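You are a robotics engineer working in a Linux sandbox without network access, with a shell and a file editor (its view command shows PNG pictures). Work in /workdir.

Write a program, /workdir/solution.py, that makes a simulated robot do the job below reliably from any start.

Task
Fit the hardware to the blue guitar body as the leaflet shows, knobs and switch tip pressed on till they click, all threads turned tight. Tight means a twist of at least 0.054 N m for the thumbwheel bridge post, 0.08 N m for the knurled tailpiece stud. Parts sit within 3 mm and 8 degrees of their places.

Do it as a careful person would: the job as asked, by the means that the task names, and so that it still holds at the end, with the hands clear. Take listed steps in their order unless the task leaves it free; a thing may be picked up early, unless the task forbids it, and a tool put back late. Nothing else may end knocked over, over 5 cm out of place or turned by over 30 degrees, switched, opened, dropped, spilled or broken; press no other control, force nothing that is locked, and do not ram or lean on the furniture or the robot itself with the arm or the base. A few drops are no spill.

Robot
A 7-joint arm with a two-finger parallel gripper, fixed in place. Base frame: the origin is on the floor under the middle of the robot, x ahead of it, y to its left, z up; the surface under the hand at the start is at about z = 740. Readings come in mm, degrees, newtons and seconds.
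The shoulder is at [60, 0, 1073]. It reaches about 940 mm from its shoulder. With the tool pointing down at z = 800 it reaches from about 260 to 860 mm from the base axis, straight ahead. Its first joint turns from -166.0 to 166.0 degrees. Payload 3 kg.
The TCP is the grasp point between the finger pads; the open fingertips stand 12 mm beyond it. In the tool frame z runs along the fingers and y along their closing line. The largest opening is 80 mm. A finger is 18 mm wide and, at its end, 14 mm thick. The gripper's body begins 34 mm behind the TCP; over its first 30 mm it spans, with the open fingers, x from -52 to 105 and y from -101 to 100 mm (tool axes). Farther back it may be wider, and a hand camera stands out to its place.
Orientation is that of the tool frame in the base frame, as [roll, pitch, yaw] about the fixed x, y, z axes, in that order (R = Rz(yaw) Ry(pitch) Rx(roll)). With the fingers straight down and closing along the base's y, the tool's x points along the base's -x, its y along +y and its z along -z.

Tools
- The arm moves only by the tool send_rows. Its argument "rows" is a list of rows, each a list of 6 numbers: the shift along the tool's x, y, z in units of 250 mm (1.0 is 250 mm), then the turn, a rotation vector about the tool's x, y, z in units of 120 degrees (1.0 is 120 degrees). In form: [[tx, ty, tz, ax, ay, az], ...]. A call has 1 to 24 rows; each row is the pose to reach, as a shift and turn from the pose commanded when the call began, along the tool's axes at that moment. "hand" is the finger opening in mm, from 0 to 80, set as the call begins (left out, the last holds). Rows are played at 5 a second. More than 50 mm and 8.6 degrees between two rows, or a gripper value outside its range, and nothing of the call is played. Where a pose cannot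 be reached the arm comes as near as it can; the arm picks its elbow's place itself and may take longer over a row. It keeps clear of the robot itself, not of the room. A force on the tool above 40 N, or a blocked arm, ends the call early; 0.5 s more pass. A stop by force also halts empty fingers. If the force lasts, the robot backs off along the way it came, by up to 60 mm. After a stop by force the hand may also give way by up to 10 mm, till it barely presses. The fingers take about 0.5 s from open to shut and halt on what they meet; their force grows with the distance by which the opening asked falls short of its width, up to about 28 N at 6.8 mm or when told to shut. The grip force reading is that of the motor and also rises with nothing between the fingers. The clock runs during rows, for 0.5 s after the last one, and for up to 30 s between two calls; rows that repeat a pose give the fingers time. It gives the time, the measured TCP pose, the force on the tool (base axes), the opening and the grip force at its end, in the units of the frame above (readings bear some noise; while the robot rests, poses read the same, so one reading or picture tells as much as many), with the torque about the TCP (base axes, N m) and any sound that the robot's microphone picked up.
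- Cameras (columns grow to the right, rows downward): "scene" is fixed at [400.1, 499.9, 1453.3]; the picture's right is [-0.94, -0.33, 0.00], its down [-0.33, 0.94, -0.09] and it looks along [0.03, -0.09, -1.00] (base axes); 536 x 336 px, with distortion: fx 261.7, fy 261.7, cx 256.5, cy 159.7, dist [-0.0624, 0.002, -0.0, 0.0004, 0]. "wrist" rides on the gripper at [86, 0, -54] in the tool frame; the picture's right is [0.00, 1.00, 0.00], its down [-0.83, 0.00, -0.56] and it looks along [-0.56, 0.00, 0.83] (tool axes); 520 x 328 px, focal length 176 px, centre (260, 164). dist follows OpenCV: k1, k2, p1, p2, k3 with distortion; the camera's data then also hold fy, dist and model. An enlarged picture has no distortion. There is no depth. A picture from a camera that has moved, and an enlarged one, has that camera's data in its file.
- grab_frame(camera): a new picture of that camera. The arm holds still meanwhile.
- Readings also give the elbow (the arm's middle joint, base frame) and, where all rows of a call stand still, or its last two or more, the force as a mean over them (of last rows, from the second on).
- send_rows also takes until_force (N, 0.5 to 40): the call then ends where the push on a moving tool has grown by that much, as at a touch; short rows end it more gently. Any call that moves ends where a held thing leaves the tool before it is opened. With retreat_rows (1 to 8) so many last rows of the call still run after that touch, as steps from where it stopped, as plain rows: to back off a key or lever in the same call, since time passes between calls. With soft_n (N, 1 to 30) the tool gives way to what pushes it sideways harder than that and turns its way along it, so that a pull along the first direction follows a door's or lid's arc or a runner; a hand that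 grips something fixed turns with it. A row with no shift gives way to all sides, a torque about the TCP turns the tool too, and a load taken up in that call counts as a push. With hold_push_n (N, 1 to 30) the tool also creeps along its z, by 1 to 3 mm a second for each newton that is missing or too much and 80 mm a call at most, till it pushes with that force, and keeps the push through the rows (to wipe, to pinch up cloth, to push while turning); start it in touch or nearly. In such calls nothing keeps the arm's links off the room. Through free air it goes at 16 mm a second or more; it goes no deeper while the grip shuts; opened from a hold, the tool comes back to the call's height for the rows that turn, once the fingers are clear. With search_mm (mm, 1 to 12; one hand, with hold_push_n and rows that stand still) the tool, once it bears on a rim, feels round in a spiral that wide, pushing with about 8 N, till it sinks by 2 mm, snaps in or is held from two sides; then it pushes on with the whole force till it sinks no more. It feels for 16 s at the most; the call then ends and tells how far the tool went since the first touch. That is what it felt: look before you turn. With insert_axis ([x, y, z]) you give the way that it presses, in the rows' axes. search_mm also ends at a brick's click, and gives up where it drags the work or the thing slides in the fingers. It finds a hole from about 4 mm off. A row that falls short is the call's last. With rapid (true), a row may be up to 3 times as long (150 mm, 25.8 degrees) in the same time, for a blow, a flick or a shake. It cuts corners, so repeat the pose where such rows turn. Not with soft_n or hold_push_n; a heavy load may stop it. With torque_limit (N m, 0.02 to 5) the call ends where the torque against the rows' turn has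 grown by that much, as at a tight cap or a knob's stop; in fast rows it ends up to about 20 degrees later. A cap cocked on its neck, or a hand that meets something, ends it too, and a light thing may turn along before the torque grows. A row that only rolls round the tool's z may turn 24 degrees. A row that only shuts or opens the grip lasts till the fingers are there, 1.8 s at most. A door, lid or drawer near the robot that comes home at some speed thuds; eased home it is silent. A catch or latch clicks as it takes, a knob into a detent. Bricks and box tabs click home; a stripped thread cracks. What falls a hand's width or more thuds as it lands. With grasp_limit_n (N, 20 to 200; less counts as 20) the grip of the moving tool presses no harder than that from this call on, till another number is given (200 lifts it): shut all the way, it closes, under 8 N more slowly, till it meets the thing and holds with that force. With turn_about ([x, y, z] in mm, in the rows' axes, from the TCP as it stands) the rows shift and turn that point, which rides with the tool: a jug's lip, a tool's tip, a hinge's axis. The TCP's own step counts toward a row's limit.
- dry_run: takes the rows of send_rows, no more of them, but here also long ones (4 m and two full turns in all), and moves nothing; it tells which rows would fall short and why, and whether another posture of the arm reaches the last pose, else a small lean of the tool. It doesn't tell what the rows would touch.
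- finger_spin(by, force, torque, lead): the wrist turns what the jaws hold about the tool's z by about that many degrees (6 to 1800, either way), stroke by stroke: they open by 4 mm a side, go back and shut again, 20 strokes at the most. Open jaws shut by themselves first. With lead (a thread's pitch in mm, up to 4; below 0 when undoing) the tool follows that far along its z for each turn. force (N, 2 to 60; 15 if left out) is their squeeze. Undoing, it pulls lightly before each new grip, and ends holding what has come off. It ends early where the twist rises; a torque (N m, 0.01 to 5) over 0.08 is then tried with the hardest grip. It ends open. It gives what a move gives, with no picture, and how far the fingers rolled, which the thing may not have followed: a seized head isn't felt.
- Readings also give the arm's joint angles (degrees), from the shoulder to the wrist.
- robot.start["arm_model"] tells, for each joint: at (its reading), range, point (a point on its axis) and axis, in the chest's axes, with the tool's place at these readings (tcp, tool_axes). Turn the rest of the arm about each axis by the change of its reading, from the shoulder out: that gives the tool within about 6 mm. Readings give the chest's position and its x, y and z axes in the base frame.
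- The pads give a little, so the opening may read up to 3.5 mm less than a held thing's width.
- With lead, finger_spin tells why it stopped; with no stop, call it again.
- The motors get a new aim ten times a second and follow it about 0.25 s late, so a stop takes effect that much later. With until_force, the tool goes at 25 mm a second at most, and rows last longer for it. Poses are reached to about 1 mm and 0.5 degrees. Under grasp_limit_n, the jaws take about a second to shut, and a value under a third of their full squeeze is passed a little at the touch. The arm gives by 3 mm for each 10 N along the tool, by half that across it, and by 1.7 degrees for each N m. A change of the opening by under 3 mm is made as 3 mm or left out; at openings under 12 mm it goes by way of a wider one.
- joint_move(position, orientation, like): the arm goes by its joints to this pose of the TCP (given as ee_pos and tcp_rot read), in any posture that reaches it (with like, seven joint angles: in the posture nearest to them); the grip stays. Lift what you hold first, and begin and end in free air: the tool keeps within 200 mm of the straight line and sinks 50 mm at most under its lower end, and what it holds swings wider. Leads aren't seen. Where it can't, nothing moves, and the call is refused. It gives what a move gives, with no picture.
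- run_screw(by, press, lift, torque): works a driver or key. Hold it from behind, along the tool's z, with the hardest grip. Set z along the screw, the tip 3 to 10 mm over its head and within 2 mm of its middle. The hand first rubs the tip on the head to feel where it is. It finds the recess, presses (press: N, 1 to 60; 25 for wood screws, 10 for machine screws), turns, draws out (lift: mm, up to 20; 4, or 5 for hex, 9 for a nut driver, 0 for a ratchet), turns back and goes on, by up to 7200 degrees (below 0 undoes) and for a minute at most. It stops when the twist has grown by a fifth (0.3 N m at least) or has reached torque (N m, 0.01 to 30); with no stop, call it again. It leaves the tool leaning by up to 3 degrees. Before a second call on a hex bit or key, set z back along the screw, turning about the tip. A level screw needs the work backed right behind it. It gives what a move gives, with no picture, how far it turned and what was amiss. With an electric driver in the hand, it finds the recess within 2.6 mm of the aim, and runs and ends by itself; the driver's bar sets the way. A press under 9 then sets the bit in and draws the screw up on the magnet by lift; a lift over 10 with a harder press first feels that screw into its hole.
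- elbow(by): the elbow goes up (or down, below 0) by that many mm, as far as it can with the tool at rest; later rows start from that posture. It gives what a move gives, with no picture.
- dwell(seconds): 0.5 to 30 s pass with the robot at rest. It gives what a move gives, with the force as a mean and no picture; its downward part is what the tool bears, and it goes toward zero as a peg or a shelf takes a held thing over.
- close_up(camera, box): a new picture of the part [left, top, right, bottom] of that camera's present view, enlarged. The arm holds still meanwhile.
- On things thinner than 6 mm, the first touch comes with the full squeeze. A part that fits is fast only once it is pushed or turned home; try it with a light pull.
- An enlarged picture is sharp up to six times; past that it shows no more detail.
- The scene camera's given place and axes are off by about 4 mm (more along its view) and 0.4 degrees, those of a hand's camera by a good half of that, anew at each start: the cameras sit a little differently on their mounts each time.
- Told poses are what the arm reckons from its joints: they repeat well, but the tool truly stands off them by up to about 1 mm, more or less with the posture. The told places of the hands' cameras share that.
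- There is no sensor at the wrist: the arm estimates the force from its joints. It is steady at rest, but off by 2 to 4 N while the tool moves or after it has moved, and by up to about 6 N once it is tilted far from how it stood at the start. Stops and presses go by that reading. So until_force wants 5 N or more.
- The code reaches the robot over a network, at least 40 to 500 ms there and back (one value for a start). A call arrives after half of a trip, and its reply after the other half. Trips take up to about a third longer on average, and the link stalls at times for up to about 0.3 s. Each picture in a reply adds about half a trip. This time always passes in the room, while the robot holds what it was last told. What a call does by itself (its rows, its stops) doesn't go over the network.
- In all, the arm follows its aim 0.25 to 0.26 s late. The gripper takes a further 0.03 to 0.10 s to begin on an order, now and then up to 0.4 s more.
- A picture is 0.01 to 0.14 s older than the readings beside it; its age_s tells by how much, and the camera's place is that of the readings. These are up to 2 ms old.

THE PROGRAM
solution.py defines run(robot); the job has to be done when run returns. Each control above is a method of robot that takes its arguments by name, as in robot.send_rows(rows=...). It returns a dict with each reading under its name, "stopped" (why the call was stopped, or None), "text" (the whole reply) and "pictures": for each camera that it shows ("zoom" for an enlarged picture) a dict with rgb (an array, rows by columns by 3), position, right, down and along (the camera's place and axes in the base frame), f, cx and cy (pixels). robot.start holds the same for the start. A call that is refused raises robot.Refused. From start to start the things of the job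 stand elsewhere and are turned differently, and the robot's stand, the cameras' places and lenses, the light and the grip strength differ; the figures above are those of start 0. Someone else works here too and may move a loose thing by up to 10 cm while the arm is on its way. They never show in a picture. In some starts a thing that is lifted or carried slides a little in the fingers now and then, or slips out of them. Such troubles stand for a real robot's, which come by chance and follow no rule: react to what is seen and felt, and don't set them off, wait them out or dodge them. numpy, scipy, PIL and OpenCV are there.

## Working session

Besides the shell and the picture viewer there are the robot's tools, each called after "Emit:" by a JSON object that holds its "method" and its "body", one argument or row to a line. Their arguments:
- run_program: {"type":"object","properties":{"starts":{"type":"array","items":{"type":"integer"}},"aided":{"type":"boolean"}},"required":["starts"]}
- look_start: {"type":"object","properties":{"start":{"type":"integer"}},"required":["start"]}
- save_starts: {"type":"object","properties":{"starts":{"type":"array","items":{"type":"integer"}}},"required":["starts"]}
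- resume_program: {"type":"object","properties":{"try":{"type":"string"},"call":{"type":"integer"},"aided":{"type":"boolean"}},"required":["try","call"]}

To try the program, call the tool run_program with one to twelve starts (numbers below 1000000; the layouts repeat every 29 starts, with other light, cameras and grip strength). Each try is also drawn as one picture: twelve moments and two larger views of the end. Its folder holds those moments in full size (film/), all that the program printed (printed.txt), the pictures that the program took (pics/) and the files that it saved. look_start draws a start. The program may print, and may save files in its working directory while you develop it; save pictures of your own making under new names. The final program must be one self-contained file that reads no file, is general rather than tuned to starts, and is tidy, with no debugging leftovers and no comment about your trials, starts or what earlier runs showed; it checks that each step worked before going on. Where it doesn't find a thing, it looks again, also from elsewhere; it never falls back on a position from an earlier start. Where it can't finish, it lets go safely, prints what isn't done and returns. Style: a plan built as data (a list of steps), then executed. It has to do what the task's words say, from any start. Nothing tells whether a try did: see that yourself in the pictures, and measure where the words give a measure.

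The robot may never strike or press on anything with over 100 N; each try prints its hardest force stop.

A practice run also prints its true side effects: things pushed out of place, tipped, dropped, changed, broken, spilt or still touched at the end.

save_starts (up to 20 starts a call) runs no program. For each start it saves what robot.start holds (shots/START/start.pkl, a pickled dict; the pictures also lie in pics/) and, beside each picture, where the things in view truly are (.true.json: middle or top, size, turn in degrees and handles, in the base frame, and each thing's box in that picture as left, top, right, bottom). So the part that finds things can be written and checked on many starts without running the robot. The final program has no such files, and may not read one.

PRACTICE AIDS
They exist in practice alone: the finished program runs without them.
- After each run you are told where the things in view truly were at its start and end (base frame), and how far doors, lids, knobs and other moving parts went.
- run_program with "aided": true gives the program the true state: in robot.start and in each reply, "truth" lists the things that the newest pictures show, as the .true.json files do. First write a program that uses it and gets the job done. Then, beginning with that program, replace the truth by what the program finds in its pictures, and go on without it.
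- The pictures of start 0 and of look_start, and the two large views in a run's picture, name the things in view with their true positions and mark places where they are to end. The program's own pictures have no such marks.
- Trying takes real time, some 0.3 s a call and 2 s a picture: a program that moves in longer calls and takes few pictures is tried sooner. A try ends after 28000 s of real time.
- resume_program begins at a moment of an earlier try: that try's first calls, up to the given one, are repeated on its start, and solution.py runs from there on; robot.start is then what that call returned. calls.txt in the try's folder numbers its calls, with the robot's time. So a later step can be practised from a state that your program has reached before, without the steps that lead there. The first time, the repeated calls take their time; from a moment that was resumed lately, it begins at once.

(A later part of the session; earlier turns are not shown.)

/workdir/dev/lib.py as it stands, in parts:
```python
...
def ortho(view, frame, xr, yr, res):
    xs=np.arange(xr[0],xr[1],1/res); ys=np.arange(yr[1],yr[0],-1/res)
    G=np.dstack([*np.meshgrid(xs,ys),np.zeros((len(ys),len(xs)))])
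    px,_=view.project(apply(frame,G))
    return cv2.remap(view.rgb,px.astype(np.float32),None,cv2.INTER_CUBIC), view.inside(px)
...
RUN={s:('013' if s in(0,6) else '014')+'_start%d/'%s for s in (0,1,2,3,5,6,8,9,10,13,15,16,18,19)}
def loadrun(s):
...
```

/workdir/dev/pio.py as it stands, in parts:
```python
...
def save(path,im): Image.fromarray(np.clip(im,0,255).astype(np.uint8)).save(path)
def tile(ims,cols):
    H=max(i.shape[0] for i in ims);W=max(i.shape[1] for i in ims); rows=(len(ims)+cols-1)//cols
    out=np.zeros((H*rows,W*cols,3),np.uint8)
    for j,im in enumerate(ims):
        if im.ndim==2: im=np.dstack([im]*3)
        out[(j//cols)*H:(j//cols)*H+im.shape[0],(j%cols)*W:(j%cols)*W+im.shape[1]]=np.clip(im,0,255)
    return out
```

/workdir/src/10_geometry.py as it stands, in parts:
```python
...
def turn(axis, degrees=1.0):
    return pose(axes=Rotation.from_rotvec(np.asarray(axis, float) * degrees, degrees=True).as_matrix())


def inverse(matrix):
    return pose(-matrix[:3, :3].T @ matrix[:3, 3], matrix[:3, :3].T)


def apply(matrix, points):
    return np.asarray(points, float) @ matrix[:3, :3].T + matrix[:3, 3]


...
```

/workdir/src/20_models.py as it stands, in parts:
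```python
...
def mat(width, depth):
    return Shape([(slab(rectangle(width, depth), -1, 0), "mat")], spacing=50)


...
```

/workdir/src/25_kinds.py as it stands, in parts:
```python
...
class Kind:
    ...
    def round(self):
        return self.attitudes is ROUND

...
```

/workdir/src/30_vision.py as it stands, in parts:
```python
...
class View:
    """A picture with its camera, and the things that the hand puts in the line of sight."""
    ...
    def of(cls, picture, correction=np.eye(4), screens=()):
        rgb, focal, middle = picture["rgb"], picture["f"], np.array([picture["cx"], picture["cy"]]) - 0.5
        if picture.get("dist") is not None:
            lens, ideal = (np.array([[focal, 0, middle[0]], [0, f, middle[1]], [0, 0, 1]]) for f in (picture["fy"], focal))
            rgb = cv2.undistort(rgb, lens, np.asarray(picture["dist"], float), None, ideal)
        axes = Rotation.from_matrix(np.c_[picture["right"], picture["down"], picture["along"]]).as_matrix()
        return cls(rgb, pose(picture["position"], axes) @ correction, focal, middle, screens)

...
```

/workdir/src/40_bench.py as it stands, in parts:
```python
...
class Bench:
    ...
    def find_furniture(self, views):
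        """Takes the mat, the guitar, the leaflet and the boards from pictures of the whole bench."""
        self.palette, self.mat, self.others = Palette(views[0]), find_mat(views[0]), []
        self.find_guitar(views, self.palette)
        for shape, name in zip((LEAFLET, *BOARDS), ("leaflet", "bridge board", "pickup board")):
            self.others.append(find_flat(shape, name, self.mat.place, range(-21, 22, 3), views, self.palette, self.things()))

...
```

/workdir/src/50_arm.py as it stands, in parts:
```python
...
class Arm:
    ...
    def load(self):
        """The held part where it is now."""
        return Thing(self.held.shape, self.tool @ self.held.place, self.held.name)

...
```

```bash
cd /workdir; cat src/40_bench.py src/50_arm.py
```

```text
# ---------------------------------------------------------------------------
# The bench as a map of heights, to keep the arm clear of what stands there.
# ---------------------------------------------------------------------------

class Relief:
    """The height of the highest thing over each square millimetre."""

    ORIGIN, SIZE = np.array([-500, -1200]), np.array([1800, 2400])

    def __init__(self, things, floor):
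        self.heights = np.full(self.SIZE[::-1], floor, np.float32)
        self.widened = {0: self.heights}
        for thing in things:
            for solid in thing.shape.solids:
                self.add(solid, thing.place)

    def cells(self, points):
        return np.clip(np.round(points[..., :2] - self.ORIGIN).astype(np.int32), 0, self.SIZE - 1)

    def add(self, solid, place):
        corners = apply(place, solid.points)
        cells = np.round(corners[:, :2] - self.ORIGIN)
        low, high = self.cells(corners).min(0), self.cells(corners).max(0) + 1
        patch = self.heights[low[1]:high[1], low[0]:high[0]]
        covered = cv2.fillConvexPoly(np.zeros(patch.shape, np.uint8), cv2.convexHull((cells - low).astype(np.int32)), 1)
        x, y = np.ix_(*[np.arange(a, b) + origin for a, b, origin in zip(low, high, self.ORIGIN)])
        top = np.full(patch.shape, corners[:, 2].max())
        for plane in solid.planes @ inverse(place):
            if 0.15 < plane[2] < 0.99999:
                top = np.minimum(top, (-plane[3] - plane[0] * x.T - plane[1] * y.T) / plane[2])
        np.maximum(patch, top, out=patch, where=covered > 0, casting="unsafe")

    def under(self, points, margin=0):
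        """The greatest height within a margin round each point."""
        if margin not in self.widened:
            form = cv2.MORPH_ELLIPSE if margin < 6 else cv2.MORPH_RECT
            self.widened[margin] = cv2.dilate(self.heights, cv2.getStructuringElement(form, (2 * margin + 1,) * 2))
        cells = self.cells(points)
        return self.widened[margin][cells[..., 1], cells[..., 0]]

    def gap(self, points, margin=0):
        """How high the lowest of the points (last axis but one) is over the map."""
        return (points[..., 2] - self.under(points, margin)).min(-1)

    def in_sight(self, points, eye):
        steps = np.arange(4, 200, 3.0)[:, None] * unit(eye - points)[:, None]
        return self.gap(points[:, None] + steps) > 0


def surroundings(mat):
    """Room to keep out of, beside and behind the mat."""
    width, depth = np.ptp(mat.shape.corners, axis=0)[:2]
    blocks = [slab(rectangle(width + 1200, 600, y=depth / 2 + 320), 0, 900)]
    for side, (distance, height) in itertools.product((-1, 1), ((60, 55), (140, 150))):
        blocks.append(slab(rectangle(600, depth + 100, x=side * (width / 2 + distance + 300)), 0, height))
    return Thing(Shape([(block, None) for block in blocks], spacing=200), mat.place)


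# ---------------------------------------------------------------------------
# What is known of the things on the bench.
# ---------------------------------------------------------------------------

TABLE = 740.0
GUITAR_BODY, GUITAR_TOP, LEAFLET = guitar_body(), guitar_top(), leaflet()
BOARDS = bridge_board(), pickup_board()
FLAT = (20, 20, 0.01, 0.01, 0.01, 5)


def find_mat(view):
    """The green mat that the guitar lies on. Its y axis points away from the robot."""
    spots = view.on_level(np.indices(view.size).T, TABLE)[..., :2].astype(np.float32)
    green, blue = greenish(view.smooth), view.smooth[..., 2] > 1.3 * view.smooth[..., 0] + 5
    green = ndimage.binary_opening(green & (np.linalg.norm(spots, axis=2) < 1300), iterations=2)
    labels, count = ndimage.label(ndimage.binary_dilation(green | ndimage.binary_opening(blue, iterations=2), iterations=3))
    if not green.any():
        raise Trouble("the mat is not in view")
    centre, sides, yaw = cv2.minAreaRect(spots[green & (labels == np.bincount(labels[green]).argmax())])
    place = pose((*centre, TABLE)) @ turn(Z, yaw + 90 * (sides[1] > sides[0]))
    return Thing(mat(max(sides), min(sides)), place @ turn(Z, 180 * (place[:2, 1] @ centre < 0)))


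def find_flat(shape, name, start, yaws, views, palette, known):
    """Finds a big thing that stands flat somewhere on the mat."""
    place, attitudes = start, [pose(axes=start[:3, :3]) @ turn(Z, yaw) for yaw in yaws]
    for reach, step in ((500, 7), (70, 4), (20, 3)):
        centre = apply(place, shape.centre)
        frame = box(centre * (1, 1, 0) + TABLE * Z, reach + 1.5 * shape.radius, reach + 1.5 * shape.radius, 0)
        maps = [ColourMap(view, palette, known, frame, 1 / step) for view in views]
        area, place = likely_places(maps, shape, attitudes, centre + lattice((reach, reach, 0), step))[0]
    if area < 15000:
        raise Trouble(f"the {name} is not in view")
    return Thing(shape, fit(shape, place, views, (8, 5, 3, 2), FLAT), name)


@dataclass(eq=False)
class Sighting:
    """A part as the pictures have it, and how well they bear it out."""

    part: Thing
    area: float
    edges: float
    merit: float

    @property
    def sure(self):
        return self.area > 0.2 and self.edges > 0.3


class Bench:
    def __init__(self):
        self.palette = self.mat = self.guitar = None
        self.others, self.loose, self.fitted, self.log = [], [], [], []

    def move_guitar(self, place):
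        for part in self.fitted:
            part.place = place @ inverse(self.guitar) @ part.place
        self.guitar = place

    def things(self, without=()):
        guitar = [Thing(shape, self.guitar, "guitar") for shape in (GUITAR_BODY, GUITAR_TOP) if self.guitar is not None]
        return [thing for thing in [self.mat, *guitar, *self.others, *self.fitted, *self.loose] if thing not in without]

    def relief(self, without=()):
        return Relief([*self.things(without)[1:], surroundings(self.mat)], TABLE)

    def find_guitar(self, views, palette):
        start = self.mat.place @ shift(z=GUITAR_HEIGHT)
        body = find_flat(GUITAR_BODY, "guitar", start, range(0, 360, 6), views, palette, [self.mat])
        self.move_guitar(body.place)

    def find_furniture(self, views):
        """Takes the mat, the guitar, the leaflet and the boards from pictures of the whole bench."""
        self.palette, self.mat, self.others = Palette(views[0]), find_mat(views[0]), []
        self.find_guitar(views, self.palette)
        for shape, name in zip((LEAFLET, *BOARDS), ("leaflet", "bridge board", "pickup board")):
            self.others.append(find_flat(shape, name, self.mat.place, range(-21, 22, 3), views, self.palette, self.things()))

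    def colour_maps(self, views, frame, scale, without=()):
        return [ColourMap(view, self.palette, self.things(without), frame, scale) for view in views]

    def locate(self, kind, views, centre, reach, without=()):
        """The likeliest way in which a part of this kind lies near a point."""
        shape, scale = kind.shape, float(np.clip(25 / kind.shape.radius, 0.7, 1.5))
        views = [view for view in views if view.inside(view.project(centre)[0], 0)]
        maps = self.colour_maps(views, box(centre, *np.add(reach, shape.radius + 5)), scale, without)
        if not maps:
            return None
        screens = [thing for thing in self.things(without)[1:]
                   if np.linalg.norm(thing.corners[:, :2] - centre[:2], axis=1).min() < shape.radius + 45
                   and thing.corners[:, 2].max() > centre[2]]
        ground = Relief([thing for thing in self.things(without)[1:]], TABLE)
        centres = centre + lattice(reach, 1.4 / scale)
        rough = [likely_places(maps, shape, group, centres)[0] for group in kind.attitudes]
        sightings = []
        for area, place in rough:
            if area < 0.6 * max(area for area, _ in rough) or area < 0.1 * kind.area:
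                continue
            place = improve(maps, shape, place, (X, Y) if kind.round else (X, Y, Z))
            place = fit(shape, place, views, give=(8, 8, 5, 15, 15, 15), screens=screens)
            area = colour_scores(maps, shape, pose(axes=place[:3, :3]), apply(place, [shape.centre]))[0] / kind.area
            borne, whole = edge_support(shape, place, views, screens)
            gap = ground.gap(apply(place, shape.at))
            merit = area + (1.4 * borne - 0.4 * whole) / len(views) / kind.length - 0.05 * min(max(abs(gap) - 2, 0), 6)
            sightings.append(Sighting(Thing(shape, place, kind.name), area, borne / max(whole, 1), merit))
        return max(sightings, key=lambda sighting: sighting.merit, default=None)

    def missing(self, kind):
        return kind.count - sum(part.name == kind.name for part in self.loose + self.fitted)

    def find_parts(self, views):
        """Looks in the views for the parts whose places are not known, big ones first."""
        width, depth = np.ptp(self.mat.shape.corners, axis=0)[:2]
        spots = apply(self.mat.place, lattice((width / 2, depth / 2, 0), 2.0))
        spots = spots[np.any([view.inside(view.project(spots)[0]) for view in views], 0)]
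        for kind in KINDS.values():
            while self.missing(kind) > 0:
                spots[:, 2] = Relief(self.things()[1:3] + self.others, TABLE).under(spots) + kind.shape.centre[2]
                maps = self.colour_maps(views, spots, 0.5 if kind.shape.radius > 30 else 1.0)
                seeds = likely_places(maps, kind.shape, kind.attitudes[0], spots, 3)
                sightings = [self.locate(kind, views, apply(place, kind.shape.centre), (6, 6, 9))
                             for area, place in seeds if area > max(0.6 * seeds[0][0], 0.1 * kind.area)]
                best = max(filter(None, sightings), key=lambda sighting: sighting.merit, default=None)
                if best is None or not best.sure:
                    break
                self.loose.append(best.part)
                self.log.append(best)


# ---------------------------------------------------------------------------
# The arm and its hand camera.
# ---------------------------------------------------------------------------

class Trouble(Exception):
    """A step did not go as it should."""


class Dropped(Trouble):
    """A part has left the fingers."""

    def __init__(self, part):
        super().__init__(f"the {part.name} slipped out of the fingers")
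        self.part = part


def upright(yaw, pitch=0.0):
    """The tool pointing down with its camera side towards yaw; a positive pitch raises the camera."""
    return turn(Z, yaw) @ turn(X, 180) @ turn(Y, pitch)


class Kinematics:
    """The arm's joints, from the model that the robot gives."""

    def __init__(self, start):
        model = start["arm_model"]
        chest = pose(start["chest position"], np.transpose(start["chest axes"]))
        self.rest = np.array(model["at"], float)
        self.low, self.high = np.transpose(model["range"])
        self.points, self.axes = apply(chest, model["point"]), unit(np.array(model["axis"]) @ chest[:3, :3].T)
        self.tool = chest @ pose(model["tcp"], Rotation.from_matrix(np.transpose(model["tool_axes"])).as_matrix())

    def forward(self, joints):
        """The tool's pose, and a point and the direction of each joint's axis."""
        turns = Rotation.from_rotvec(self.axes * (joints - self.rest)[:, None], degrees=True).as_matrix()
        chain, points, axes = np.eye(4), np.empty((7, 3)), np.empty((7, 3))
        for k, (point, axis, rotation) in enumerate(zip(self.points, self.axes, turns)):
            points[k], axes[k] = apply(chain, point), chain[:3, :3] @ axis
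            chain = chain @ pose(point - rotation @ point, rotation)
        return chain @ self.tool, points, axes

    def solve(self, target, joints, tidy=0.0, margin=4.0):
        """Joint angles for a tool pose, starting from the given ones; tidy pulls the elbow upright."""
        low, high = self.low + margin, self.high - margin
        joints = np.clip(np.array(joints, float), low, high)
        for step in range(60):
            tool, points, axes = self.forward(joints)
            error = np.r_[target[:3, 3] - tool[:3, 3], 4 * rotation_vector(target @ inverse(tool))]
            settling = tidy and step < 25
            if np.linalg.norm(error) < 0.5 and not settling:
                return joints
            jacobian = np.vstack([np.radians(np.cross(axes, tool[:3, 3] - points)).T, 4 * axes.T])
            room = np.minimum(joints - low, high - joints)
            outward = (joints - (low + high) / 2) * (jacobian.T @ error) > 0
            free = np.where((room < 1e-6) & outward, 1e-3, 1.0)
            solver = (jacobian * free).T @ np.linalg.inv((jacobian * free) @ jacobian.T + 0.05 * np.eye(6))
            change = solver @ error
            if settling:
                wish = np.sign((low + high) / 2 - joints) * 0.5 * np.maximum(22 - room, 0)
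                wish[2] -= tidy * joints[2]
                change += wish - solver @ (jacobian @ wish)
            joints = np.clip(joints + change * min(1.0, 25 / np.abs(change).max()), low, high)
        return None

    def postures(self, target):
        """Ways to hold the tool at a pose with the elbow up."""
        wrist = target[:3, 3] - 207 * target[:3, 2] - self.points[0]
        if np.linalg.norm(wrist) > 820:
            return
        facing = heading(wrist)
        roll = facing - heading((swing(target[:3, 2], -Z) @ target)[:3, 0]) + 180
        steep = angle_between(target[:3, 2], -Z) > 30
        for twist in (0, 80, -80) if steep else (0,):
            last = (roll - twist / 2 - self.low[6] + 16) % 360 + self.low[6] - 16
            joints = self.solve(target, [facing, 25, 0, 105, twist, 50, last], tidy=0.5)
            if joints is not None and joints[1] > -45 and abs(joints[2]) < 60 and abs(joints[0] - facing) < 70:
                yield joints


def finger_points(opening):
    """Points all over both fingers, in the tool's frame."""
    sections = np.array([(12, 6.2, 0, 13.3), (9.9, 8.8, 0, 13.4), (-5.3, 8.8, 0, 14.6), (-5.4, 8.8, 7, 14.6),
                         (-22.5, 10.7, 16.2, 24.2), (-34, 10.7, 16.2, 24.2)])
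    heights = [12, 9.9, 6, 2, -2, -5.3, -9, -13, -17, -22.5, -28, -34]
    half, inner, outer = (np.interp(heights, *sections[::-1, [0, k]].T) for k in (1, 2, 3))
    return np.array([(x, side * (opening / 2 + y), z) for z, h, a, b in zip(heights, half, inner, outer)
                     for x in np.linspace(-h, h, 7) for y in np.linspace(a, b, 5) for side in (1, -1)])


def hand_points():
    """Points over the gripper's body and its camera, in the tool's frame."""
    points = []
    for half, profile in ((101, [(-33, -105), (-33, -34), (33, -34), (33, -105)]),
                          (60, [(-52, -135), (-52, -46), (-33, -46)]),
                          (60, [(33, -38), (88, -46), (105, -56), (105, -105)])):
        for a, b in zip(profile, profile[1:]):
            line = np.linspace(a, b, int(np.hypot(*np.subtract(a, b)) / 10) + 2)
            points += [(x, y, z) for x, z in line for y in np.linspace(-half, half, half // 5 + 1)]
    return np.array(points + [(x, y, z) for x in (-33, 0, 33) for y in (-101, 101) for z in range(-44, -105, -10)])


HAND_POINTS = hand_points()
PALM = Shape([(slab(rectangle(66, 202), -40, -34), None)], spacing=50)


class Arm:
    """Moves the tool clear of the bench's things, and takes pictures."""

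    def __init__(self, robot):
        self.robot, self.reading = robot, robot.start
        self.lens = View.of(robot.start["pictures"]["wrist"])
        self.mount = inverse(self.tool) @ self.lens.camera
        self.correction = np.eye(4)
        self.kinematics = Kinematics(robot.start)
        self.held = None

    @property
    def joints(self):
        return np.array(self.reading["joint angles"])

    @property
    def tool(self):
        return pose(self.reading["ee_pos"],
                    Rotation.from_euler("xyz", self.reading["tcp_rot"], degrees=True).as_matrix())

    @property
    def width(self):
        return max(self.reading["width"], 0.0)

    @property
    def load(self):
        """The held part where it is now."""
        return Thing(self.held.shape, self.tool @ self.held.place, self.held.name)

    def call(self, control, **arguments):
        """Runs a control, and notices when the held part is lost in it."""
        before = self.width
        try:
            self.reading = getattr(self.robot, control)(**arguments)
        except self.robot.Refused as refusal:
            raise Trouble(f"{control} was refused: {refusal}") from None
        if self.held and (self.width < before - 2.5 or self.width < 0.7):
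            lost, self.held = self.load, None
            raise Dropped(lost)
        return self.reading

    @staticmethod
    def line(start, end, stride=45.0, sweep=8.0):
        """Evenly spaced poses from start (left out) to end."""
        offset, rotation = end[:3, 3] - start[:3, 3], rotation_vector(inverse(start) @ end)
        count = int(max(1, np.ceil(np.linalg.norm(offset) / stride), np.ceil(np.linalg.norm(rotation) / sweep)))
        return [pose(offset * k / count) @ start @ turn(rotation, k / count) for k in range(1, count + 1)]

    def follow(self, poses, **options):
        """Plays the poses as rows, and tells whether that was cut short."""
        for first in range(0, len(poses), 24):
            steps = [inverse(self.tool) @ target for target in poses[first:first + 24]]
            rows = [[*map(float, step[:3, 3] / 250), *map(float, rotation_vector(step) / 120)] for step in steps]
            if self.call("send_rows", rows=rows, **options)["stopped"]:
                return True
        return False

    def slide(self, target, stride=30.0, **options):
        self.follow(self.line(self.tool, target, stride), **options)
        self.expect(target)

    def feel(self, target, stride=2.0, force=6.0):
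        """Moves gently towards a pose, and tells whether it touched something."""
        return self.follow(self.line(self.tool, target, stride), until_force=force)

    def expect(self, target):
        error = inverse(target) @ self.tool
        if np.linalg.norm(error[:3, 3]) > 6 or np.linalg.norm(rotation_vector(error)) > 4:
            raise Trouble(f"the arm fell short ({self.reading['stopped']})")

    def grip(self, opening):
        self.call("send_rows", rows=[[0.0] * 6], hand=float(np.clip(opening, 0, 80)))

    def clear(self, relief, joints, room=0.0):
        """Whether the hand, what it holds and the forearm stay over the relief in a posture."""
        tool, pivots, _ = self.kinematics.forward(joints)
        links = np.vstack([np.linspace(tool[:3, 3] - 165 * tool[:3, 2], tool[:3, 3] - 215 * tool[:3, 2], 3),
                           np.linspace(pivots[4], pivots[3], 8)])
        if relief.gap(links, 50) < 60:
            return False
        points = [HAND_POINTS, box(np.zeros(3), 9, self.width / 2 + 14, 12), box(np.zeros(3), 9, self.width / 2, 12)]
        if self.held:
            points.append(apply(self.held.place, self.held.shape.at[::7]))
        return not room or relief.gap(apply(tool, np.vstack(points)), 12) > room

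    def posture(self, target, relief, room=0.0):
        """The nearest safe posture for a tool pose, or None."""
        postures = [joints for joints in self.kinematics.postures(target) if self.clear(relief, joints, room)]
        return min(postures, key=lambda joints: np.abs(joints - self.joints).sum(), default=None)

    def route(self, target, joints, relief):
        """Postures that lead to a pose at the lowest height at which the way is clear."""
        low = max(self.tool[2, 3], target[2, 3]) if not self.held else min(self.tool[2, 3], target[2, 3])
        for rise in (0, 15, 30, 45, 60, 80, 100, 130, 160, 200, 250, 320):
            start, end = (shift(z=max(low + rise - tool[2, 3], 0)) @ tool for tool in (self.tool, target))
            first, last = self.kinematics.solve(start, self.joints, margin=0), self.kinematics.solve(end, joints)
            if first is None or last is None:
                continue
            ways = [[first, last]]
            if self.held:
                about = heading(end[:3, 3] - self.kinematics.points[0]) - heading(start[:3, 3] - self.kinematics.points[0])
                over = pose(end[:3, 3], (turn(Z, about) @ start)[:3, :3])
                ways.insert(0, [first, self.kinematics.solve(over, first + about * np.eye(7)[0]), last])
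            for way in ways:
                if all(stop is not None for stop in way) and all(
                        self.clear(relief, between, 8 if self.held else 15) for a, b in zip(way, way[1:])
                        for between in np.linspace(a, b, int(np.abs(b - a).max() / 4) + 2)):
                    return start, way, end
        raise Trouble("there is no clear way")

    def travel(self, target, joints, relief):
        """Goes up, across and down to a pose. A held part is taken across slowly."""
        start, way, end = self.route(target, joints, relief)
        if start[2, 3] > self.tool[2, 3] + 1:
            self.slide(start)
        if len(way) == 3:
            first = way.pop(0)
            distance = np.linalg.norm(end[:3, 3] - start[:3, 3])
            count = int(max(distance / 28, np.abs(way[0] - first).max() / 3.5)) + 2
            self.follow([self.kinematics.forward(between)[0] for between in np.linspace(first, way[0], count)[1:]])
        hops = int(np.abs(way[1] - way[0])[:4].max() / 60) + 1
        for stop in np.linspace(*way, hops + 1)[1:-1]:
            self.swing_to(self.kinematics.forward(stop)[0], stop)
        self.swing_to(end, way[1])
        if end[2, 3] > target[2, 3] + 0.5:
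            self.slide(target)

    def swing_to(self, target, joints):
        angles = Rotation.from_matrix(target[:3, :3]).as_euler("xyz", degrees=True)
        self.call("joint_move", position=target[:3, 3].tolist(), orientation=angles.tolist(), like=joints.tolist())
        self.expect(target)

    def pixels(self, tool, points):
        self.lens.camera = tool @ self.mount @ self.correction
        return self.lens.project(np.asarray(points, float))[0]

    def picture(self, points=None):
        """A hand camera picture, enlarged round the given points."""
        self.call("dwell", seconds=0.5)
        screens = [Thing(fingers(round(self.width, 1)), self.tool), Thing(PALM, self.tool)]
        screens += [self.load] if self.held else []
        if points is None:
            return View.of(self.robot.grab_frame(camera="wrist")["pictures"]["wrist"], self.correction, screens)
        pixels = np.clip(self.pixels(self.tool, points), 0, self.lens.size)
        half = np.clip((np.ptp(pixels, axis=0) / self.lens.size).max(), 1 / 6, 0.98) * self.lens.size / 2
        middle = np.clip((pixels.min(0) + pixels.max(0)) / 2, half, self.lens.size - half)
        frame = [int(round(v)) for v in (*(middle - half), *(middle + half))]
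        return View.of(self.robot.close_up(camera="wrist", box=frame)["pictures"]["zoom"], self.correction, screens)

    def with_eye(self, eye, attitude):
        """The tool pose of the given attitude that has the camera at an eye point."""
        return pose(eye - apply(attitude, self.mount[:3, 3]), attitude[:3, :3])

    def look_from(self, eye, points, relief):
        """A picture of the points from an eye point, or from as near to it as the arm gets."""
        inward = unit((self.kinematics.points[0] - eye) * (1, 1, 0))
        for back, up in ((0, 0), (40, 0), (0, 60), (90, 0), (90, 60), (150, 30), (220, 60), (-80, 40)):
            options = []
            for yaw, pitch in itertools.product(range(0, 360, 10), (15, 34, 50)):
                tool = self.with_eye(eye + back * inward + up * Z, upright(yaw, pitch))
                pixels = self.pixels(tool, points)
                beyond = max(-pixels.min(), (pixels - self.lens.size * (1, 0.66)).max(), 0)
                spread = np.sqrt(np.prod(np.maximum(np.ptp(pixels, axis=0), (np.ptp(pixels, axis=0) / self.lens.size).max()
                                                    * self.lens.size)) / cv2.contourArea(cv2.convexHull(np.float32(pixels))))
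                effort = np.linalg.norm(rotation_vector(inverse(self.tool) @ tool))
                options.append((beyond / 100 + spread + effort / 600, tool))
            options.sort(key=lambda option: option[0])
            for _, tool in options[:24]:
                joints = self.posture(tool, relief, 15)
                if joints is not None:
                    self.travel(tool, joints, relief)
                    return self.picture(points)
        raise Trouble("the camera cannot get there")
```

```bash
cd /workdir; cat dev/lib.py dev/devrun.py dev/collect2.py dev/t_furn.py dev/pio.py dev/train1.py; cat dev/expbase.py dev/exp4.py
```

```text
import sys, glob, pickle, time
sys.path.insert(0,'/workdir/dev')
from pio import *
for _f in sorted(glob.glob('/workdir/src/*.py')):
    exec(compile(open(_f).read(),_f,'exec'))
def draw(view, items, zoom=1, color=(255,0,0)):
    im=cv2.resize(view.rgb,None,fx=zoom,fy=zoom,interpolation=cv2.INTER_CUBIC) if zoom!=1 else view.rgb.copy()
    for shape,place in items:
        c,px,n,s=view.outline(shape,place)
        for p in px:
            q=np.round((p+.5)*zoom-.5).astype(int); cv2.circle(im,tuple(int(v) for v in q),1 if zoom>1 else 0,color,-1)
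    return im
def ortho(view, frame, xr, yr, res):
    xs=np.arange(xr[0],xr[1],1/res); ys=np.arange(yr[1],yr[0],-1/res)
    G=np.dstack([*np.meshgrid(xs,ys),np.zeros((len(ys),len(xs)))])
    px,_=view.project(apply(frame,G))
    return cv2.remap(view.rgb,px.astype(np.float32),None,cv2.INTER_CUBIC), view.inside(px)
def loadlog(d):
    D=pickle.load(open(glob.glob(f'/workdir/runs/{d}*/log.pkl')[0],'rb'))
    for t,q,r in D['pics']: q['rgb']=cv2.imdecode(q.pop('jpg'),1)
    return D
RUN={s:('013' if s in(0,6) else '014')+'_start%d/'%s for s in (0,1,2,3,5,6,8,9,10,13,15,16,18,19)}
def loadrun(s):
    D=pickle.load(open(f'/workdir/runs/{RUN[s]}log.pkl','rb')); D['views']=[]
    for t,q,r in D['pics']:
        q['rgb']=cv2.imdecode(q.pop('jpg'),1); T=pose(r['ee_pos'],Rotation.from_euler('xyz',r['tcp_rot'],degrees=True).as_matrix())
        D['views'].append((t,View.of(q,D['corr'],[Thing(fingers(round(max(r['width'],0),1)),T),Thing(PALM,T)])))
    b=[t for t in D['things'] if t['name']=='BODY'][0]; D['B']=pose([*b['centre'][:2],784])@turn(Z,b['yaw'])@shift(0,3)
    D['get']=lambda *k:[v for t,v in D['views'] if isinstance(t,str) and t in k]
    P=[(t[1],v) for t,v in D['views'] if not isinstance(t,str)]; D['parts']=[(P[i][0],[P[i][1],P[i+1][1]]) for i in range(0,len(P),2)]
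    return D
KN={'hbC':'cream humbucker','hbB':'black humbucker','ring':'ring','tail':'tailpiece','bridge':'bridge','wash':'washer','kG':'gold knob','kB':'black knob','stud':'stud','post':'post','tip':'tip'}


# ---- dev only ----
import pickle, time
SHORT={'blue guitar body':'BODY','cream humbucker':'hbC','black humbucker':'hbB','pickup ring':'ring','guitar bridge':'bridge','gold tailpiece':'tail','switch washer':'wash','thumbwheel bridge post':'post','knurled tailpiece stud':'stud','gold volume knob':'kG','black tone knob':'kB','switch tip':'tip','hardware leaflet':'leaf','bridge parts board':'bb','pickup parts board':'pb'}
USUAL={'mean force','stops so far','t','ee_pos','tcp_rot','contact_force','torque','width','grip_force','joint angles','elbow','chest position','chest axes',"joints allow a turn about the tool's z of"}
class Spy:
    loud=True
    """wraps the robot: records pictures and truth"""
    def __init__(s,robot):
        s._r=robot; s.start=robot.start; s.Refused=robot.Refused; s.pics=[]; s.tag=''; s.things=[]; s.last=robot.start; s.n=0; s._truth(robot.start)
    def _truth(s,r):
        for t in r.get('truth',[]) or []:
            t=dict(t,name=SHORT.get(t['name'],t['name']))
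            s.things=[u for u in s.things if not(u['name']==t['name'] and np.linalg.norm(np.subtract(u['centre'],t['centre']))<4)]+[t]
    def __getattr__(s,k):
        f=getattr(s._r,k)
        def g(**a):
            r=f(**a); s._truth(r); s.n+=1
            if 'ee_pos' in r: s.last=r
            odd=[l for l in r['text'].split('\n') if l.split(':')[0] not in USUAL and not l.startswith(('stopped in row','picture')) and l.strip()]
            if odd and k not in('close_up','grab_frame') and s.loud: print(f'   [{s.n} {k}]',' | '.join(odd)[:420])
            for p in r.get('pictures',{}).values():
                q=dict(p); q['jpg']=cv2.imencode('.png',q.pop('rgb'))[1]
                s.pics.append((s.tag,q,{k:s.last[k] for k in('ee_pos','tcp_rot','width','joint angles')}))
            return r
        return g
    def dump(s,**k): pickle.dump(dict(pics=s.pics,things=s.things,start={a:b for a,b in s.start.items()},**k),open('log.pkl','wb'))
def brief(r): return ' '.join(f"{k}={r[k]}" for k in r if k not in('pictures','truth','text','chest position','chest axes','arm_model','elbow','joint angles',"joints allow a turn about the tool's z of"))
def calibrate(a):
    V=[]
    for w in (0,30):
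        a.grip(w); v=a.picture(apply(a.tool,box(np.array([0,0,-3]),10,w/2+20,17))); v.camera=a.mount; v.screens=[]; V.append((v,fingers(a.width)))
    T=search(V[0][1],[np.eye(4)],[V[0][0]],lattice((7,7,7),.4),.5)[0]
    T=fit(V[0][1],T,[V[0][0]],give=(9,9,9,.01,.01,.01)); T2=fit(V[1][1],T,[V[1][0]],give=(9,9,9,.01,.01,.01),reaches=(.7,.5,.4))
    print('fingers',T[:3,3].round(2),T2[:3,3].round(2))
    a.correction=inverse(a.mount)@inverse(pose((T[:3,3]+T2[:3,3])/2))@a.mount
def run(robot):
    robot=Spy(robot); a=Arm(robot)
    try: run2(robot,a)
    finally: robot.dump(corr=a.correction,mount=a.mount); print(len(robot.things),'things',a.reading['t'])
def run2(robot,a):
    b=[t for t in robot.things if t['name']=='BODY'][0]
    B=pose([*b['centre'][:2],784])@turn(Z,b['yaw'])@shift(0,3); yaw=b['yaw'] if (B[:3,1]@B[:3,3])>0 else b['yaw']-180
    F=pose([*b['centre'][:2],740])@turn(Z,round(yaw/45)*45)
    R=Relief([Thing(guitar_body(),B),Thing(guitar_top(),B),Thing(leaflet(),F@shift(40,215)),Thing(Shape([(slab(rectangle(2000,300,y=560),0,900),None)],spacing=200),F)],765)
    def attempt(f,*x):
        try: return f(*x)
        except Trouble as e: print(robot.tag if isinstance(robot.tag,str) else robot.tag[1]['name'],e)
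    robot.tag='over'; a.look_from(apply(F,[0,0,450]),apply(F,box(np.array([20,140,0]),560,260,0)),R)
    for s in (-1,1): robot.tag='half'; a.picture(apply(F,box(np.array([s*270,70,0]),290,200,0)))
    robot.tag='fing'; calibrate(a); a.grip(80)
    robot.tag='body'
    for x in (-90,60): a.look_from(apply(B,[x,-20,190]),apply(B,box(np.array([x/2-10,-20,0]),130,100,0)),R)
    for side in (1,-1):
        for k,y in enumerate(range(-190,230,100)):
            robot.tag='tile%d'%side; attempt(a.look_from,apply(F,[side*(360+(25 if k%2 else -25)),y-20,300]),apply(F,box(np.array([side*345,y,15]),160,100,0)),R)
        if side>0:
            w=[t for t in robot.things if t['name']=='wash'][0]
        for t in sorted(robot.things,key=lambda t:apply(inverse(F),t['centre'])[1]):
            c=np.array(t['centre'])
            if t['name'] in('BODY','leaf','bb','pb') or t['name'] not in SHORT.values() or apply(inverse(F),c)[0]*side<0 or abs(apply(inverse(F),c)[0])>520: continue
            robot.tag=('part',t); h=max(t['size'])/2+8; pts=box(c,h*.85,h*.85,8); now=heading(a.tool[:3,0])
            opts=[]
            for yw,pitch in itertools.product(range(0,360,20),(0,20,40)):
                A=upright(yw,pitch); f=turn(Z,yw); eyes=[c+apply(f,[35-pitch*1.2,s*70,135]) for s in(1,-1)]
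                seen=np.mean([R0.in_sight(box(c,6,6,0),e) for R0 in [robot.__dict__.setdefault('R0',None) or Relief([Thing(guitar_body(),B)],740)] for e in eyes if not robot.__dict__.update(R0=R0)])
                opts.append((abs((yw-now+180)%360-180)/90+pitch/10+5*(1-seen),[a.with_eye(e,A) for e in eyes]))
            for _,Ts in sorted(opts,key=lambda o:o[0]):
                Q=[a.posture(T,R,12) for T in Ts]
                if all(q is not None for q in Q):
                    try:
                        a.travel(Ts[0],Q[0],R); a.picture(pts); a.slide(Ts[1]); a.picture(pts)
                    except Trouble as e: print(t['name'],e)
                    break
            else: print('no view',t['name'])
exec(open('/workdir/dev/lib.py').read())
S,poses,FUR=pickle.load(open('/tmp/train1.pkl','rb')); ims=[]; out={}
print({k.name:(k.area,round(k.length)) for k in KINDS.values()})
for s in RUN:
    D=loadrun(s); b=Bench(); t=time.time(); v=View.of(D['start']['pictures']['scene']); b.mat=find_mat(v); b.find_guitar([v],Palette(v))
    e=lambda P,Q:(int(np.linalg.norm(P[:2,3]-Q[:2,3]).round()),round(heading((inverse(Q)@P)[:3,0])))
    e0=e(b.guitar,FUR[s][0]); b.find_furniture(D['get']('over','half'))
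    print(s,e0,e(b.guitar,FUR[s][0]),[e(t.place,Q) for t,Q in zip(b.others,(FUR[s][3],FUR[s][1],FUR[s][2]))],np.ptp(b.mat.shape.corners,axis=0)[:2].round(),round(heading(b.mat.place[:3,0]),1),round(time.time()-t,1))
    im=draw(D['get']('over')[0],[(t.shape,t.place) for t in b.others]); cv2.polylines(im,[np.int32(D['get']('over')[0].project(b.mat.corners[4:])[0])],True,(255,255,0)); ims.append(im)
#save('/tmp/o.png',tile([cv2.resize(i,None,fx=.75,fy=.75,interpolation=cv2.INTER_AREA) for i in ims],4))
import json, numpy as np, cv2, glob, os
from PIL import Image
def load(path):
    path=path.rsplit('.',1)[0] if path.endswith(('.png','.json')) else path
    d=json.load(open(path+'.json')); d={k:(np.array(v,float) if isinstance(v,list) else v) for k,v in d.items()}
    d['rgb']=np.array(Image.open(path+'.png').convert('RGB')); return d
def save(path,im): Image.fromarray(np.clip(im,0,255).astype(np.uint8)).save(path)
def tile(ims,cols):
    H=max(i.shape[0] for i in ims);W=max(i.shape[1] for i in ims); rows=(len(ims)+cols-1)//cols
    out=np.zeros((H*rows,W*cols,3),np.uint8)
    for j,im in enumerate(ims):
        if im.ndim==2: im=np.dstack([im]*3)
        out[(j//cols)*H:(j//cols)*H+im.shape[0],(j%cols)*W:(j%cols)*W+im.shape[1]]=np.clip(im,0,255)
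    return out
exec(open('/workdir/dev/lib.py').read())
from collections import defaultdict
S,poses=pickle.load(open('/tmp/train0.pkl','rb')); S=defaultdict(list,S); FUR={}
def gain(v):
    c=v.rgb.astype(float); r,g,b=np.moveaxis(c,2,0); return np.median(c[(g>1.02*r+2)&(g>1.02*b+2)],0)/(95,112,95)
GB,BB,PB,LF,GT=guitar_body(),bridge_board(),pickup_board(),leaflet(),guitar_top(); ims=[]
for s in RUN:
    D=loadrun(s); O=D['get']('over','half'); G=gain(O[0]); B=fit(GT,D['B'],D['get']('body'),reaches=(4,3,2,1,.5,.4),give=(9,9,9,.01,.01,3))
    yaw=round(heading(B[:3,0]*np.sign(B[:3,1]@B[:3,3]))/45)*45; F=pose([*B[:2,3],740])@turn(Z,yaw); T=[Thing(GB,B)]
    for sh,side in((BB,-1),(PB,1)):
        V=D['get']('tile%d'%side); P=search(sh,[F@shift(side*345)@turn(Z,y) for y in range(-8,9,2)],O,lattice((70,70,0),1.5),2.5)[0]
        P=fit(sh,P,V,reaches=(4,3,2,1,1),give=(9,9,.01,.01,.01,3)); T.append(Thing(sh,P))
    P=search(LF,[F@shift(40,235)@turn(Z,y) for y in range(-14,15,2)],O+[View.of(D['start']['pictures']['scene'])],lattice((100,100,0),3),5)[0]; T.append(Thing(LF,P))
    print(s,[(apply(inverse(F),t.place[:3,3]).round().tolist()[:2],round(heading((inverse(F)@t.place)[:3,0]))) for t in T],B[2,3].round(1)); FUR[s]=[t.place for t in T]
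    ims.append(draw(O[0],[(t.shape,t.place) for t in T]))
    for v in [v for t,v in D['views'] if t!='fing']:
        L=np.zeros(v.size[::-1],np.uint8); M=[None]
        cv2.fillConvexPoly(L,np.int32(v.project(apply(F,level(rectangle(840,380,y=40),0)))[0].clip(-2e4,2e4)),1); M.append('mat')
        for t in [T[1],T[2],T[3],T[0]]:
            if v.project(t.corners)[1].min()<5 and t is not T[3]: L[:]=0; break
            for poly,m in sorted(patches(v,t.shape,t.place),key=lambda pm:['walnut','maple','blue','bare wood','black','paper'].index(pm[1])):
                if m not in M: M.append(m)
                cv2.fillConvexPoly(L,poly,M.index(m),shift=4)
        for t in [Thing(KINDS[KN[t['name']]].shape,P) for t,P,_ in poses[s]]+v.screens:
            if v.project(t.corners)[1].min()>5:
                for poly,m in patches(v,t.shape,t.place): cv2.fillConvexPoly(L,poly,0,shift=4)
        for i,m in enumerate(M[1:],1):
            px=v.rgb[cv2.erode(np.uint8(L==i),np.ones((7,7)))>0]
            if len(px)>200 and m!='black': S[m,'bg'].append(np.c_[px[np.random.randint(len(px),size=100)],np.tile(G,(100,1))])
pickle.dump((dict(S),poses,FUR),open('/tmp/train1.pkl','wb'))
save('/tmp/o.png',tile(ims[:9],3))
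def calibrate(a):
    V=[]; a.call('dwell',seconds=.5)
    for w in (0,30):
        a.open(w); v=a.picture(apply(a.tool,list(itertools.product((-10,10),(-w/2-20,w/2+20),(-20,14))))); v.camera=a.mount; V.append((v,fingers(max(a.width,0))))
    T=search(V[0][1],[np.eye(4)],[V[0][0]],lattice((7,7,7),.4),.5)[0]
    T=fit(V[0][1],T,[V[0][0]],give=(9,9,9,.01,.01,.01)); T2=fit(V[1][1],T,[V[1][0]],give=(9,9,9,.01,.01,.01),reaches=(.7,.5,.4))
    print('fingers',T[:3,3].round(2),T2[:3,3].round(2))
    a.correction=inverse(a.mount)@inverse(pose((T[:3,3]+T2[:3,3])/2))@a.mount
def box(c,h,hz=0): return np.array(c)+np.array(list(itertools.product((-h,h),(-h,h),(-hz,hz))))
SH={}
def shp(n):
    if n not in SH: SH[n]={'hbC':lambda:humbucker('cream'),'hbB':lambda:humbucker('black'),'ring':pickup_ring,'post':bridge_post,'stud':tailpiece_stud,'bridge':bridge,'tail':tailpiece,'kG':lambda:knob('gold'),'kB':lambda:knob('black'),'wash':switch_washer,'tip':switch_tip,'top':guitar_top}[n]()
    return SH[n]
class Ex:
    def __init__(s,robot):
        s.r=robot=Spy(robot); s.a=Arm(robot); s.used=[]
    def go(s,T):
        q=next(s.a.kinematics.postures(T),None)
        if q is None: raise Trouble('no posture')
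        s.a.swing_to(T,q)
    def best(s,Ts):
        c=[(abs(q[6]+45)+2*tilt_of(T@turn(X,180)),k) for k,T in enumerate(Ts) for q in itertools.islice(s.a.kinematics.postures(T),1)]
        return Ts[min(c)[1]]
    def see(s,pts): s.a.call('dwell',seconds=.5); return s.a.picture(pts)
    def say(s,tag,r=None):
        r=r or s.a.reading; p=apply(inverse(s.B),s.a.tool[:3,3])
        print(f"#{s.r.n} {tag} t{r['t']:.0f} p{p.round(1)} F{np.round(r['contact_force'],1)} w{r['width']} g{r['grip_force']}",(r['stopped'] or '')[:50])
    def body(s):
        b=[t for t in s.r.things if t['name']=='BODY'][0]
        s.B=pose([*b['centre'][:2],784])@turn(Z,b['yaw'])@shift(0,3)
    def pick(s,name,near,gz,opening,round_=False,gx=0):
        a=s.a; S=shp(name); s.r.tag='pick'+name
        t=min([t for t in s.r.things if t['name']==name] or [dict(centre=near,yaw=0,tilt=0)],key=lambda t:t['tilt']+1000*(t['centre'][2]>780)+100*any(t['centre']==u for u in s.used)); s.used.append(t['centre'])
        Ps=[pose(t['centre'])@turn(Z,t['yaw']+k)@turn(X,u)@turn(Y,v)@pose(-S.centre) for k in((0,) if round_ else (0,180)) for u,v in {(0,0),(t['tilt'],0),(-t['tilt'],0),(0,t['tilt']),(0,-t['tilt'])}]
        c=np.array(t['centre']); yaws=[heading(c)+k for k in (180,)] if round_ else [t['yaw']+90,t['yaw']+270]
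        H=s.best([pose(c+[0,0,75])@upright(y) for y in yaws]); a.open(80); s.go(H)
        V=[s.see(box(c,S.radius+6,8))]; a.slide(H@shift(-70,0,-10)); V.append(s.see(box(c,S.radius+6,8)))
        P=search(S,Ps,V,lattice((4,4,3),.7),.7)[0]; P=fit(S,P,V,give=(9,9,9,3,3,.01 if round_ else 5))
        print(name,'at',P[:3,3].round(1),'tilt %.1f'%tilt_of(P),np.round(edge_support(S,P,V)))
        if t['tilt']==0: P=swing(P[:3,2],Z); P=None or fit(S,pose(c)@turn(Z,t['yaw'] if name!='tail' else s.tailyaw(Ps,S,V))@pose(-S.centre),V,give=(9,9,9,.01,.01,.01 if round_ else 5))
        if round_: P=pose(P[:3,3])@swing(Z,P[:3,2])@turn(Z,heading(c)+90)
        G=s.best([P@shift(gx,0,gz)@upright(y) for y in (90,270)])
        s.go(G@shift(z=-60)); a.open(opening); a.slide(G@shift(z=-15)); a.slide(G,3,until_force=6); a.open(0); s.say('shut')
        held=inverse(a.tool)@P; a.slide(shift(z=905-a.tool[2,3])@a.tool)
        s.r.tag='held'+name; v=s.see(apply(a.tool@held,box(S.centre,S.radius*.75+5,8))); v.screens=[(fingers(a.width),a.tool)]
        P=fit(S,a.tool@held,[v],reaches=(1.5,1,.7,.5,.4),give=(2,2,.5,1,1,.01 if round_ else 1)); new=inverse(a.tool)@P
        print(' held',held[:3,3].round(1),'->',new[:3,3].round(1),rotation_vector(new@inverse(held)).round(1),np.round(edge_support(S,P,[v])))
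        s.held=new; s.S=S
    def tailyaw(s,Ps,S,V): return heading(search(S,Ps,V,lattice((4,4,3),.7),.7)[0][:3,0])
    def hover(s,at,yaws,h=30,see=55):
        a=s.a; s.r.tag='hover'
        T=s.best([s.B@shift(*at)@turn(Z,y)@inverse(s.held) for y in yaws]); L=inverse(s.B)@T
        s.go(pose([*T[:2,3],905],T[:3,:3])); a.slide(shift(z=h)@T)
        v=s.see(apply(s.B,box([at[0],at[1],0],see))); v.screens=[(fingers(a.width),a.tool),(s.S,a.tool@s.held)]+[(S,s.B@P) for S,P in s.done]
        B=fit(shp('top'),s.B,[v],reaches=(2,1.5,1,.7,.5,.4),give=(3,3,.5,.01,.01,.3)); print(' body',(apply(inverse(s.B),apply(B,at))-at).round(2),rotation_vector(B@inverse(s.B)).round(2),np.round(edge_support(shp('top'),B,[v]))); s.B=B
        return B@L
    def leave(s,w,at,look=True):
        a=s.a; a.open(w); s.say('open'); a.slide(shift(z=30)@a.tool); s.done.append((s.S,inverse(s.B)@shift(z=-30)@a.tool@s.held))
        if look: s.r.tag='after'; a.open(60); s.see(apply(s.B,box([at[0],at[1],0],s.S.radius+8)))
        a.slide(shift(z=905-a.tool[2,3])@a.tool)
def run(robot):
    e=Ex(robot); a=e.a; e.body(); e.done=[]
    def yaw(nm,xy):
        c=apply(e.B,[*xy,0]); L=robot.close_up(camera='wrist',box=[160,60,360,200])['truth']; L=[t for t in L if SHORT.get(t['name'])==nm and np.linalg.norm(t['centre'][:2]-c[:2])<9]
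        return (L[0]['centre'][2],L[0]['yaw'],L[0]['tilt']) if L else None
    def roll(T,deg,step=23.5,**k):
        n=int(np.ceil(abs(deg)/step)); return a.call('send_rows',rows=[[0,0,0,0,0,deg*j/n/120] for j in range(1,n+1)],**k)
    def tq(n=4): return np.round([a.call('dwell',seconds=.5)['torque'][2] for _ in range(n)],2)
    try:
        e.go(e.B@shift(-40,0,120)@upright(270)); calibrate(a); a.open(80)
        V=[e.see(apply(e.B,box([-20,0,0],90)))]; a.slide(a.tool@shift(-80,0,0)); V.append(e.see(apply(e.B,box([-20,0,0],90))))
        e.B=fit(shp('top'),e.B,V,reaches=(4,3,2,1,.5,.4),give=(9,9,9,.01,.01,3)); print('B',e.B[:3,3].round(2))
        nm,xy='post',POST_BUSHINGS[0]
        e.pick(nm,None,25.5,26,True); at=np.array([*xy,0.]); T=e.hover(at,range(0,360,15),h=20,see=25)
        T=T@turn(Z,-190-a.joints[6]); e.go(shift(z=15)@T); print(a.joints)
        a.slide(shift(z=3)@T); a.slide(shift(z=-10)@T,1,until_force=6); e.say('down')
        r=a.call('send_rows',rows=[[0.]*6]*6,hold_push_n=5); e.say('push'); q0=a.joints; T0=a.tool
        for k in range(11):
            r=roll(None,280); q1=a.joints; p1=apply(inverse(e.B),a.tool[:3,3]).round(1); F=r['contact_force']; tz=r['torque'][2]; a.open(12); r2=roll(None,-280)
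            z=max(apply(inverse(e.B),T0[:3,3])[2]-.62*(k+1),20.5); T1=pose([*T0[:2,3],e.B[2,3]+z],T0[:3,:3]); a.slide(T1)
            print(k,r['t'],q1.round(),p1,F,tz,r['stopped'] or '',yaw(nm,xy)); a.open(0)
        a.open(22); G=e.B@shift(*xy,13.6)@upright(0); G=e.best([G,G@turn(Z,180)]); e.go(shift(z=15)@G); a.slide(G,3,until_force=6); e.say('wheel'); print('free',tq(), roll(None,45,5,torque_limit=.03)['stopped'],roll(None,-45,5,torque_limit=.02)['stopped'])
        for lim in (.03,.03,.05,.05,.08):
            a.slide(G@turn(Z,-22)); a.open(0); t0=tq(2); T0=a.tool; r=roll(None,45,3,torque_limit=lim); ang=rotation_vector(inverse(T0)@a.tool)[2]
            print('lim',lim,'w',r['width'],'rolled %.1f'%ang,t0,tq(),(r['stopped'] or '')[:90]); a.open(22); print('  ',yaw(nm,xy))
        for t in(.06,.08,.1,.13,.17,.25):
            a.slide(G); r=a.call('finger_spin',by=20,force=60,torque=t,lead=.8); print('spin',t,r['t'],rotation_vector(inverse(G)@a.tool)[2].round(1),yaw(nm,xy))
    finally: e.r.dump(corr=a.correction,B=e.B); print('.'*2000)
```

View /workdir/start0/pics/000_scene.png

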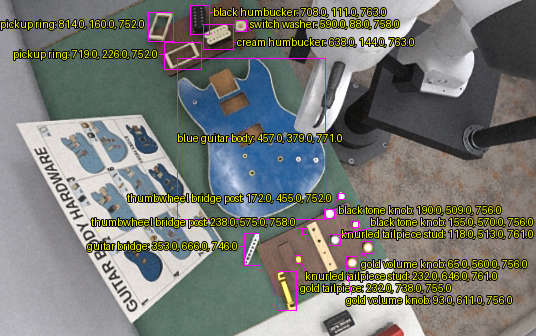

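```bash
cd /workdir; ls /tmp/train1.pkl; cat > dev/t_leaf.py <<'EOF'
exec(open('/workdir/dev/lib.py').read())
S,poses,FUR=pickle.load(open('/tmp/train1.pkl','rb')); ims=[]
for s in RUN:
    D=loadrun(s); b=Bench(); b.find_furniture(D['get']('over','half'))
    L=b.others[0].place@turn(X,np.degrees(np.arctan2(258,150)))
    best=max([ortho(v,L,(-212,212),(0,298),1.0) for v in D['get']('over','half')+[View.of(D['start']['pictures']['scene'])]],key=lambda p:p[1].mean()+0.0)
    ims.append(best[0]); cv2.putText(ims[-1],str(s),(5,25),0,.8,(255,0,0),2)
    print(s,[apply(inverse(b.mat.place),t.place[:3,3]).round()[:2].tolist() for t in b.others])
save('/tmp/o.png',tile(ims,4))
EOF
python dev/t_leaf.py
```

```text
/tmp/train1.pkl
0 [[-46.0, 88.0], [-378.0, -156.0], [304.0, -138.0]]
1 [[43.0, 129.0], [-360.0, -110.0], [303.0, -132.0]]
2 [[-33.0, 100.0], [-367.0, -158.0], [301.0, -170.0]]
3 [[77.0, 121.0], [-365.0, -150.0], [302.0, -150.0]]
5 [[-49.0, 79.0], [-366.0, -128.0], [303.0, -131.0]]
6 [[-43.0, 136.0], [301.0, -155.0], [-367.0, -159.0]]
8 [[-167.0, 110.0], [-367.0, -140.0], [302.0, -141.0]]
9 [[31.0, 105.0], [-391.0, -164.0], [313.0, -154.0]]
10 [[-2.0, 110.0], [-362.0, -145.0], [308.0, -128.0]]
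13 [[-80.0, 101.0], [308.0, -147.0], [-367.0, -137.0]]
15 [[-15.0, 145.0], [-367.0, -134.0], [317.0, -138.0]]
16 [[55.0, 88.0], [303.0, -160.0], [-366.0, -161.0]]
18 [[15.0, 115.0], [-367.0, -154.0], [303.0, -156.0]]
19 [[43.0, 117.0], [-366.0, -138.0], [304.0, -139.0]]
```

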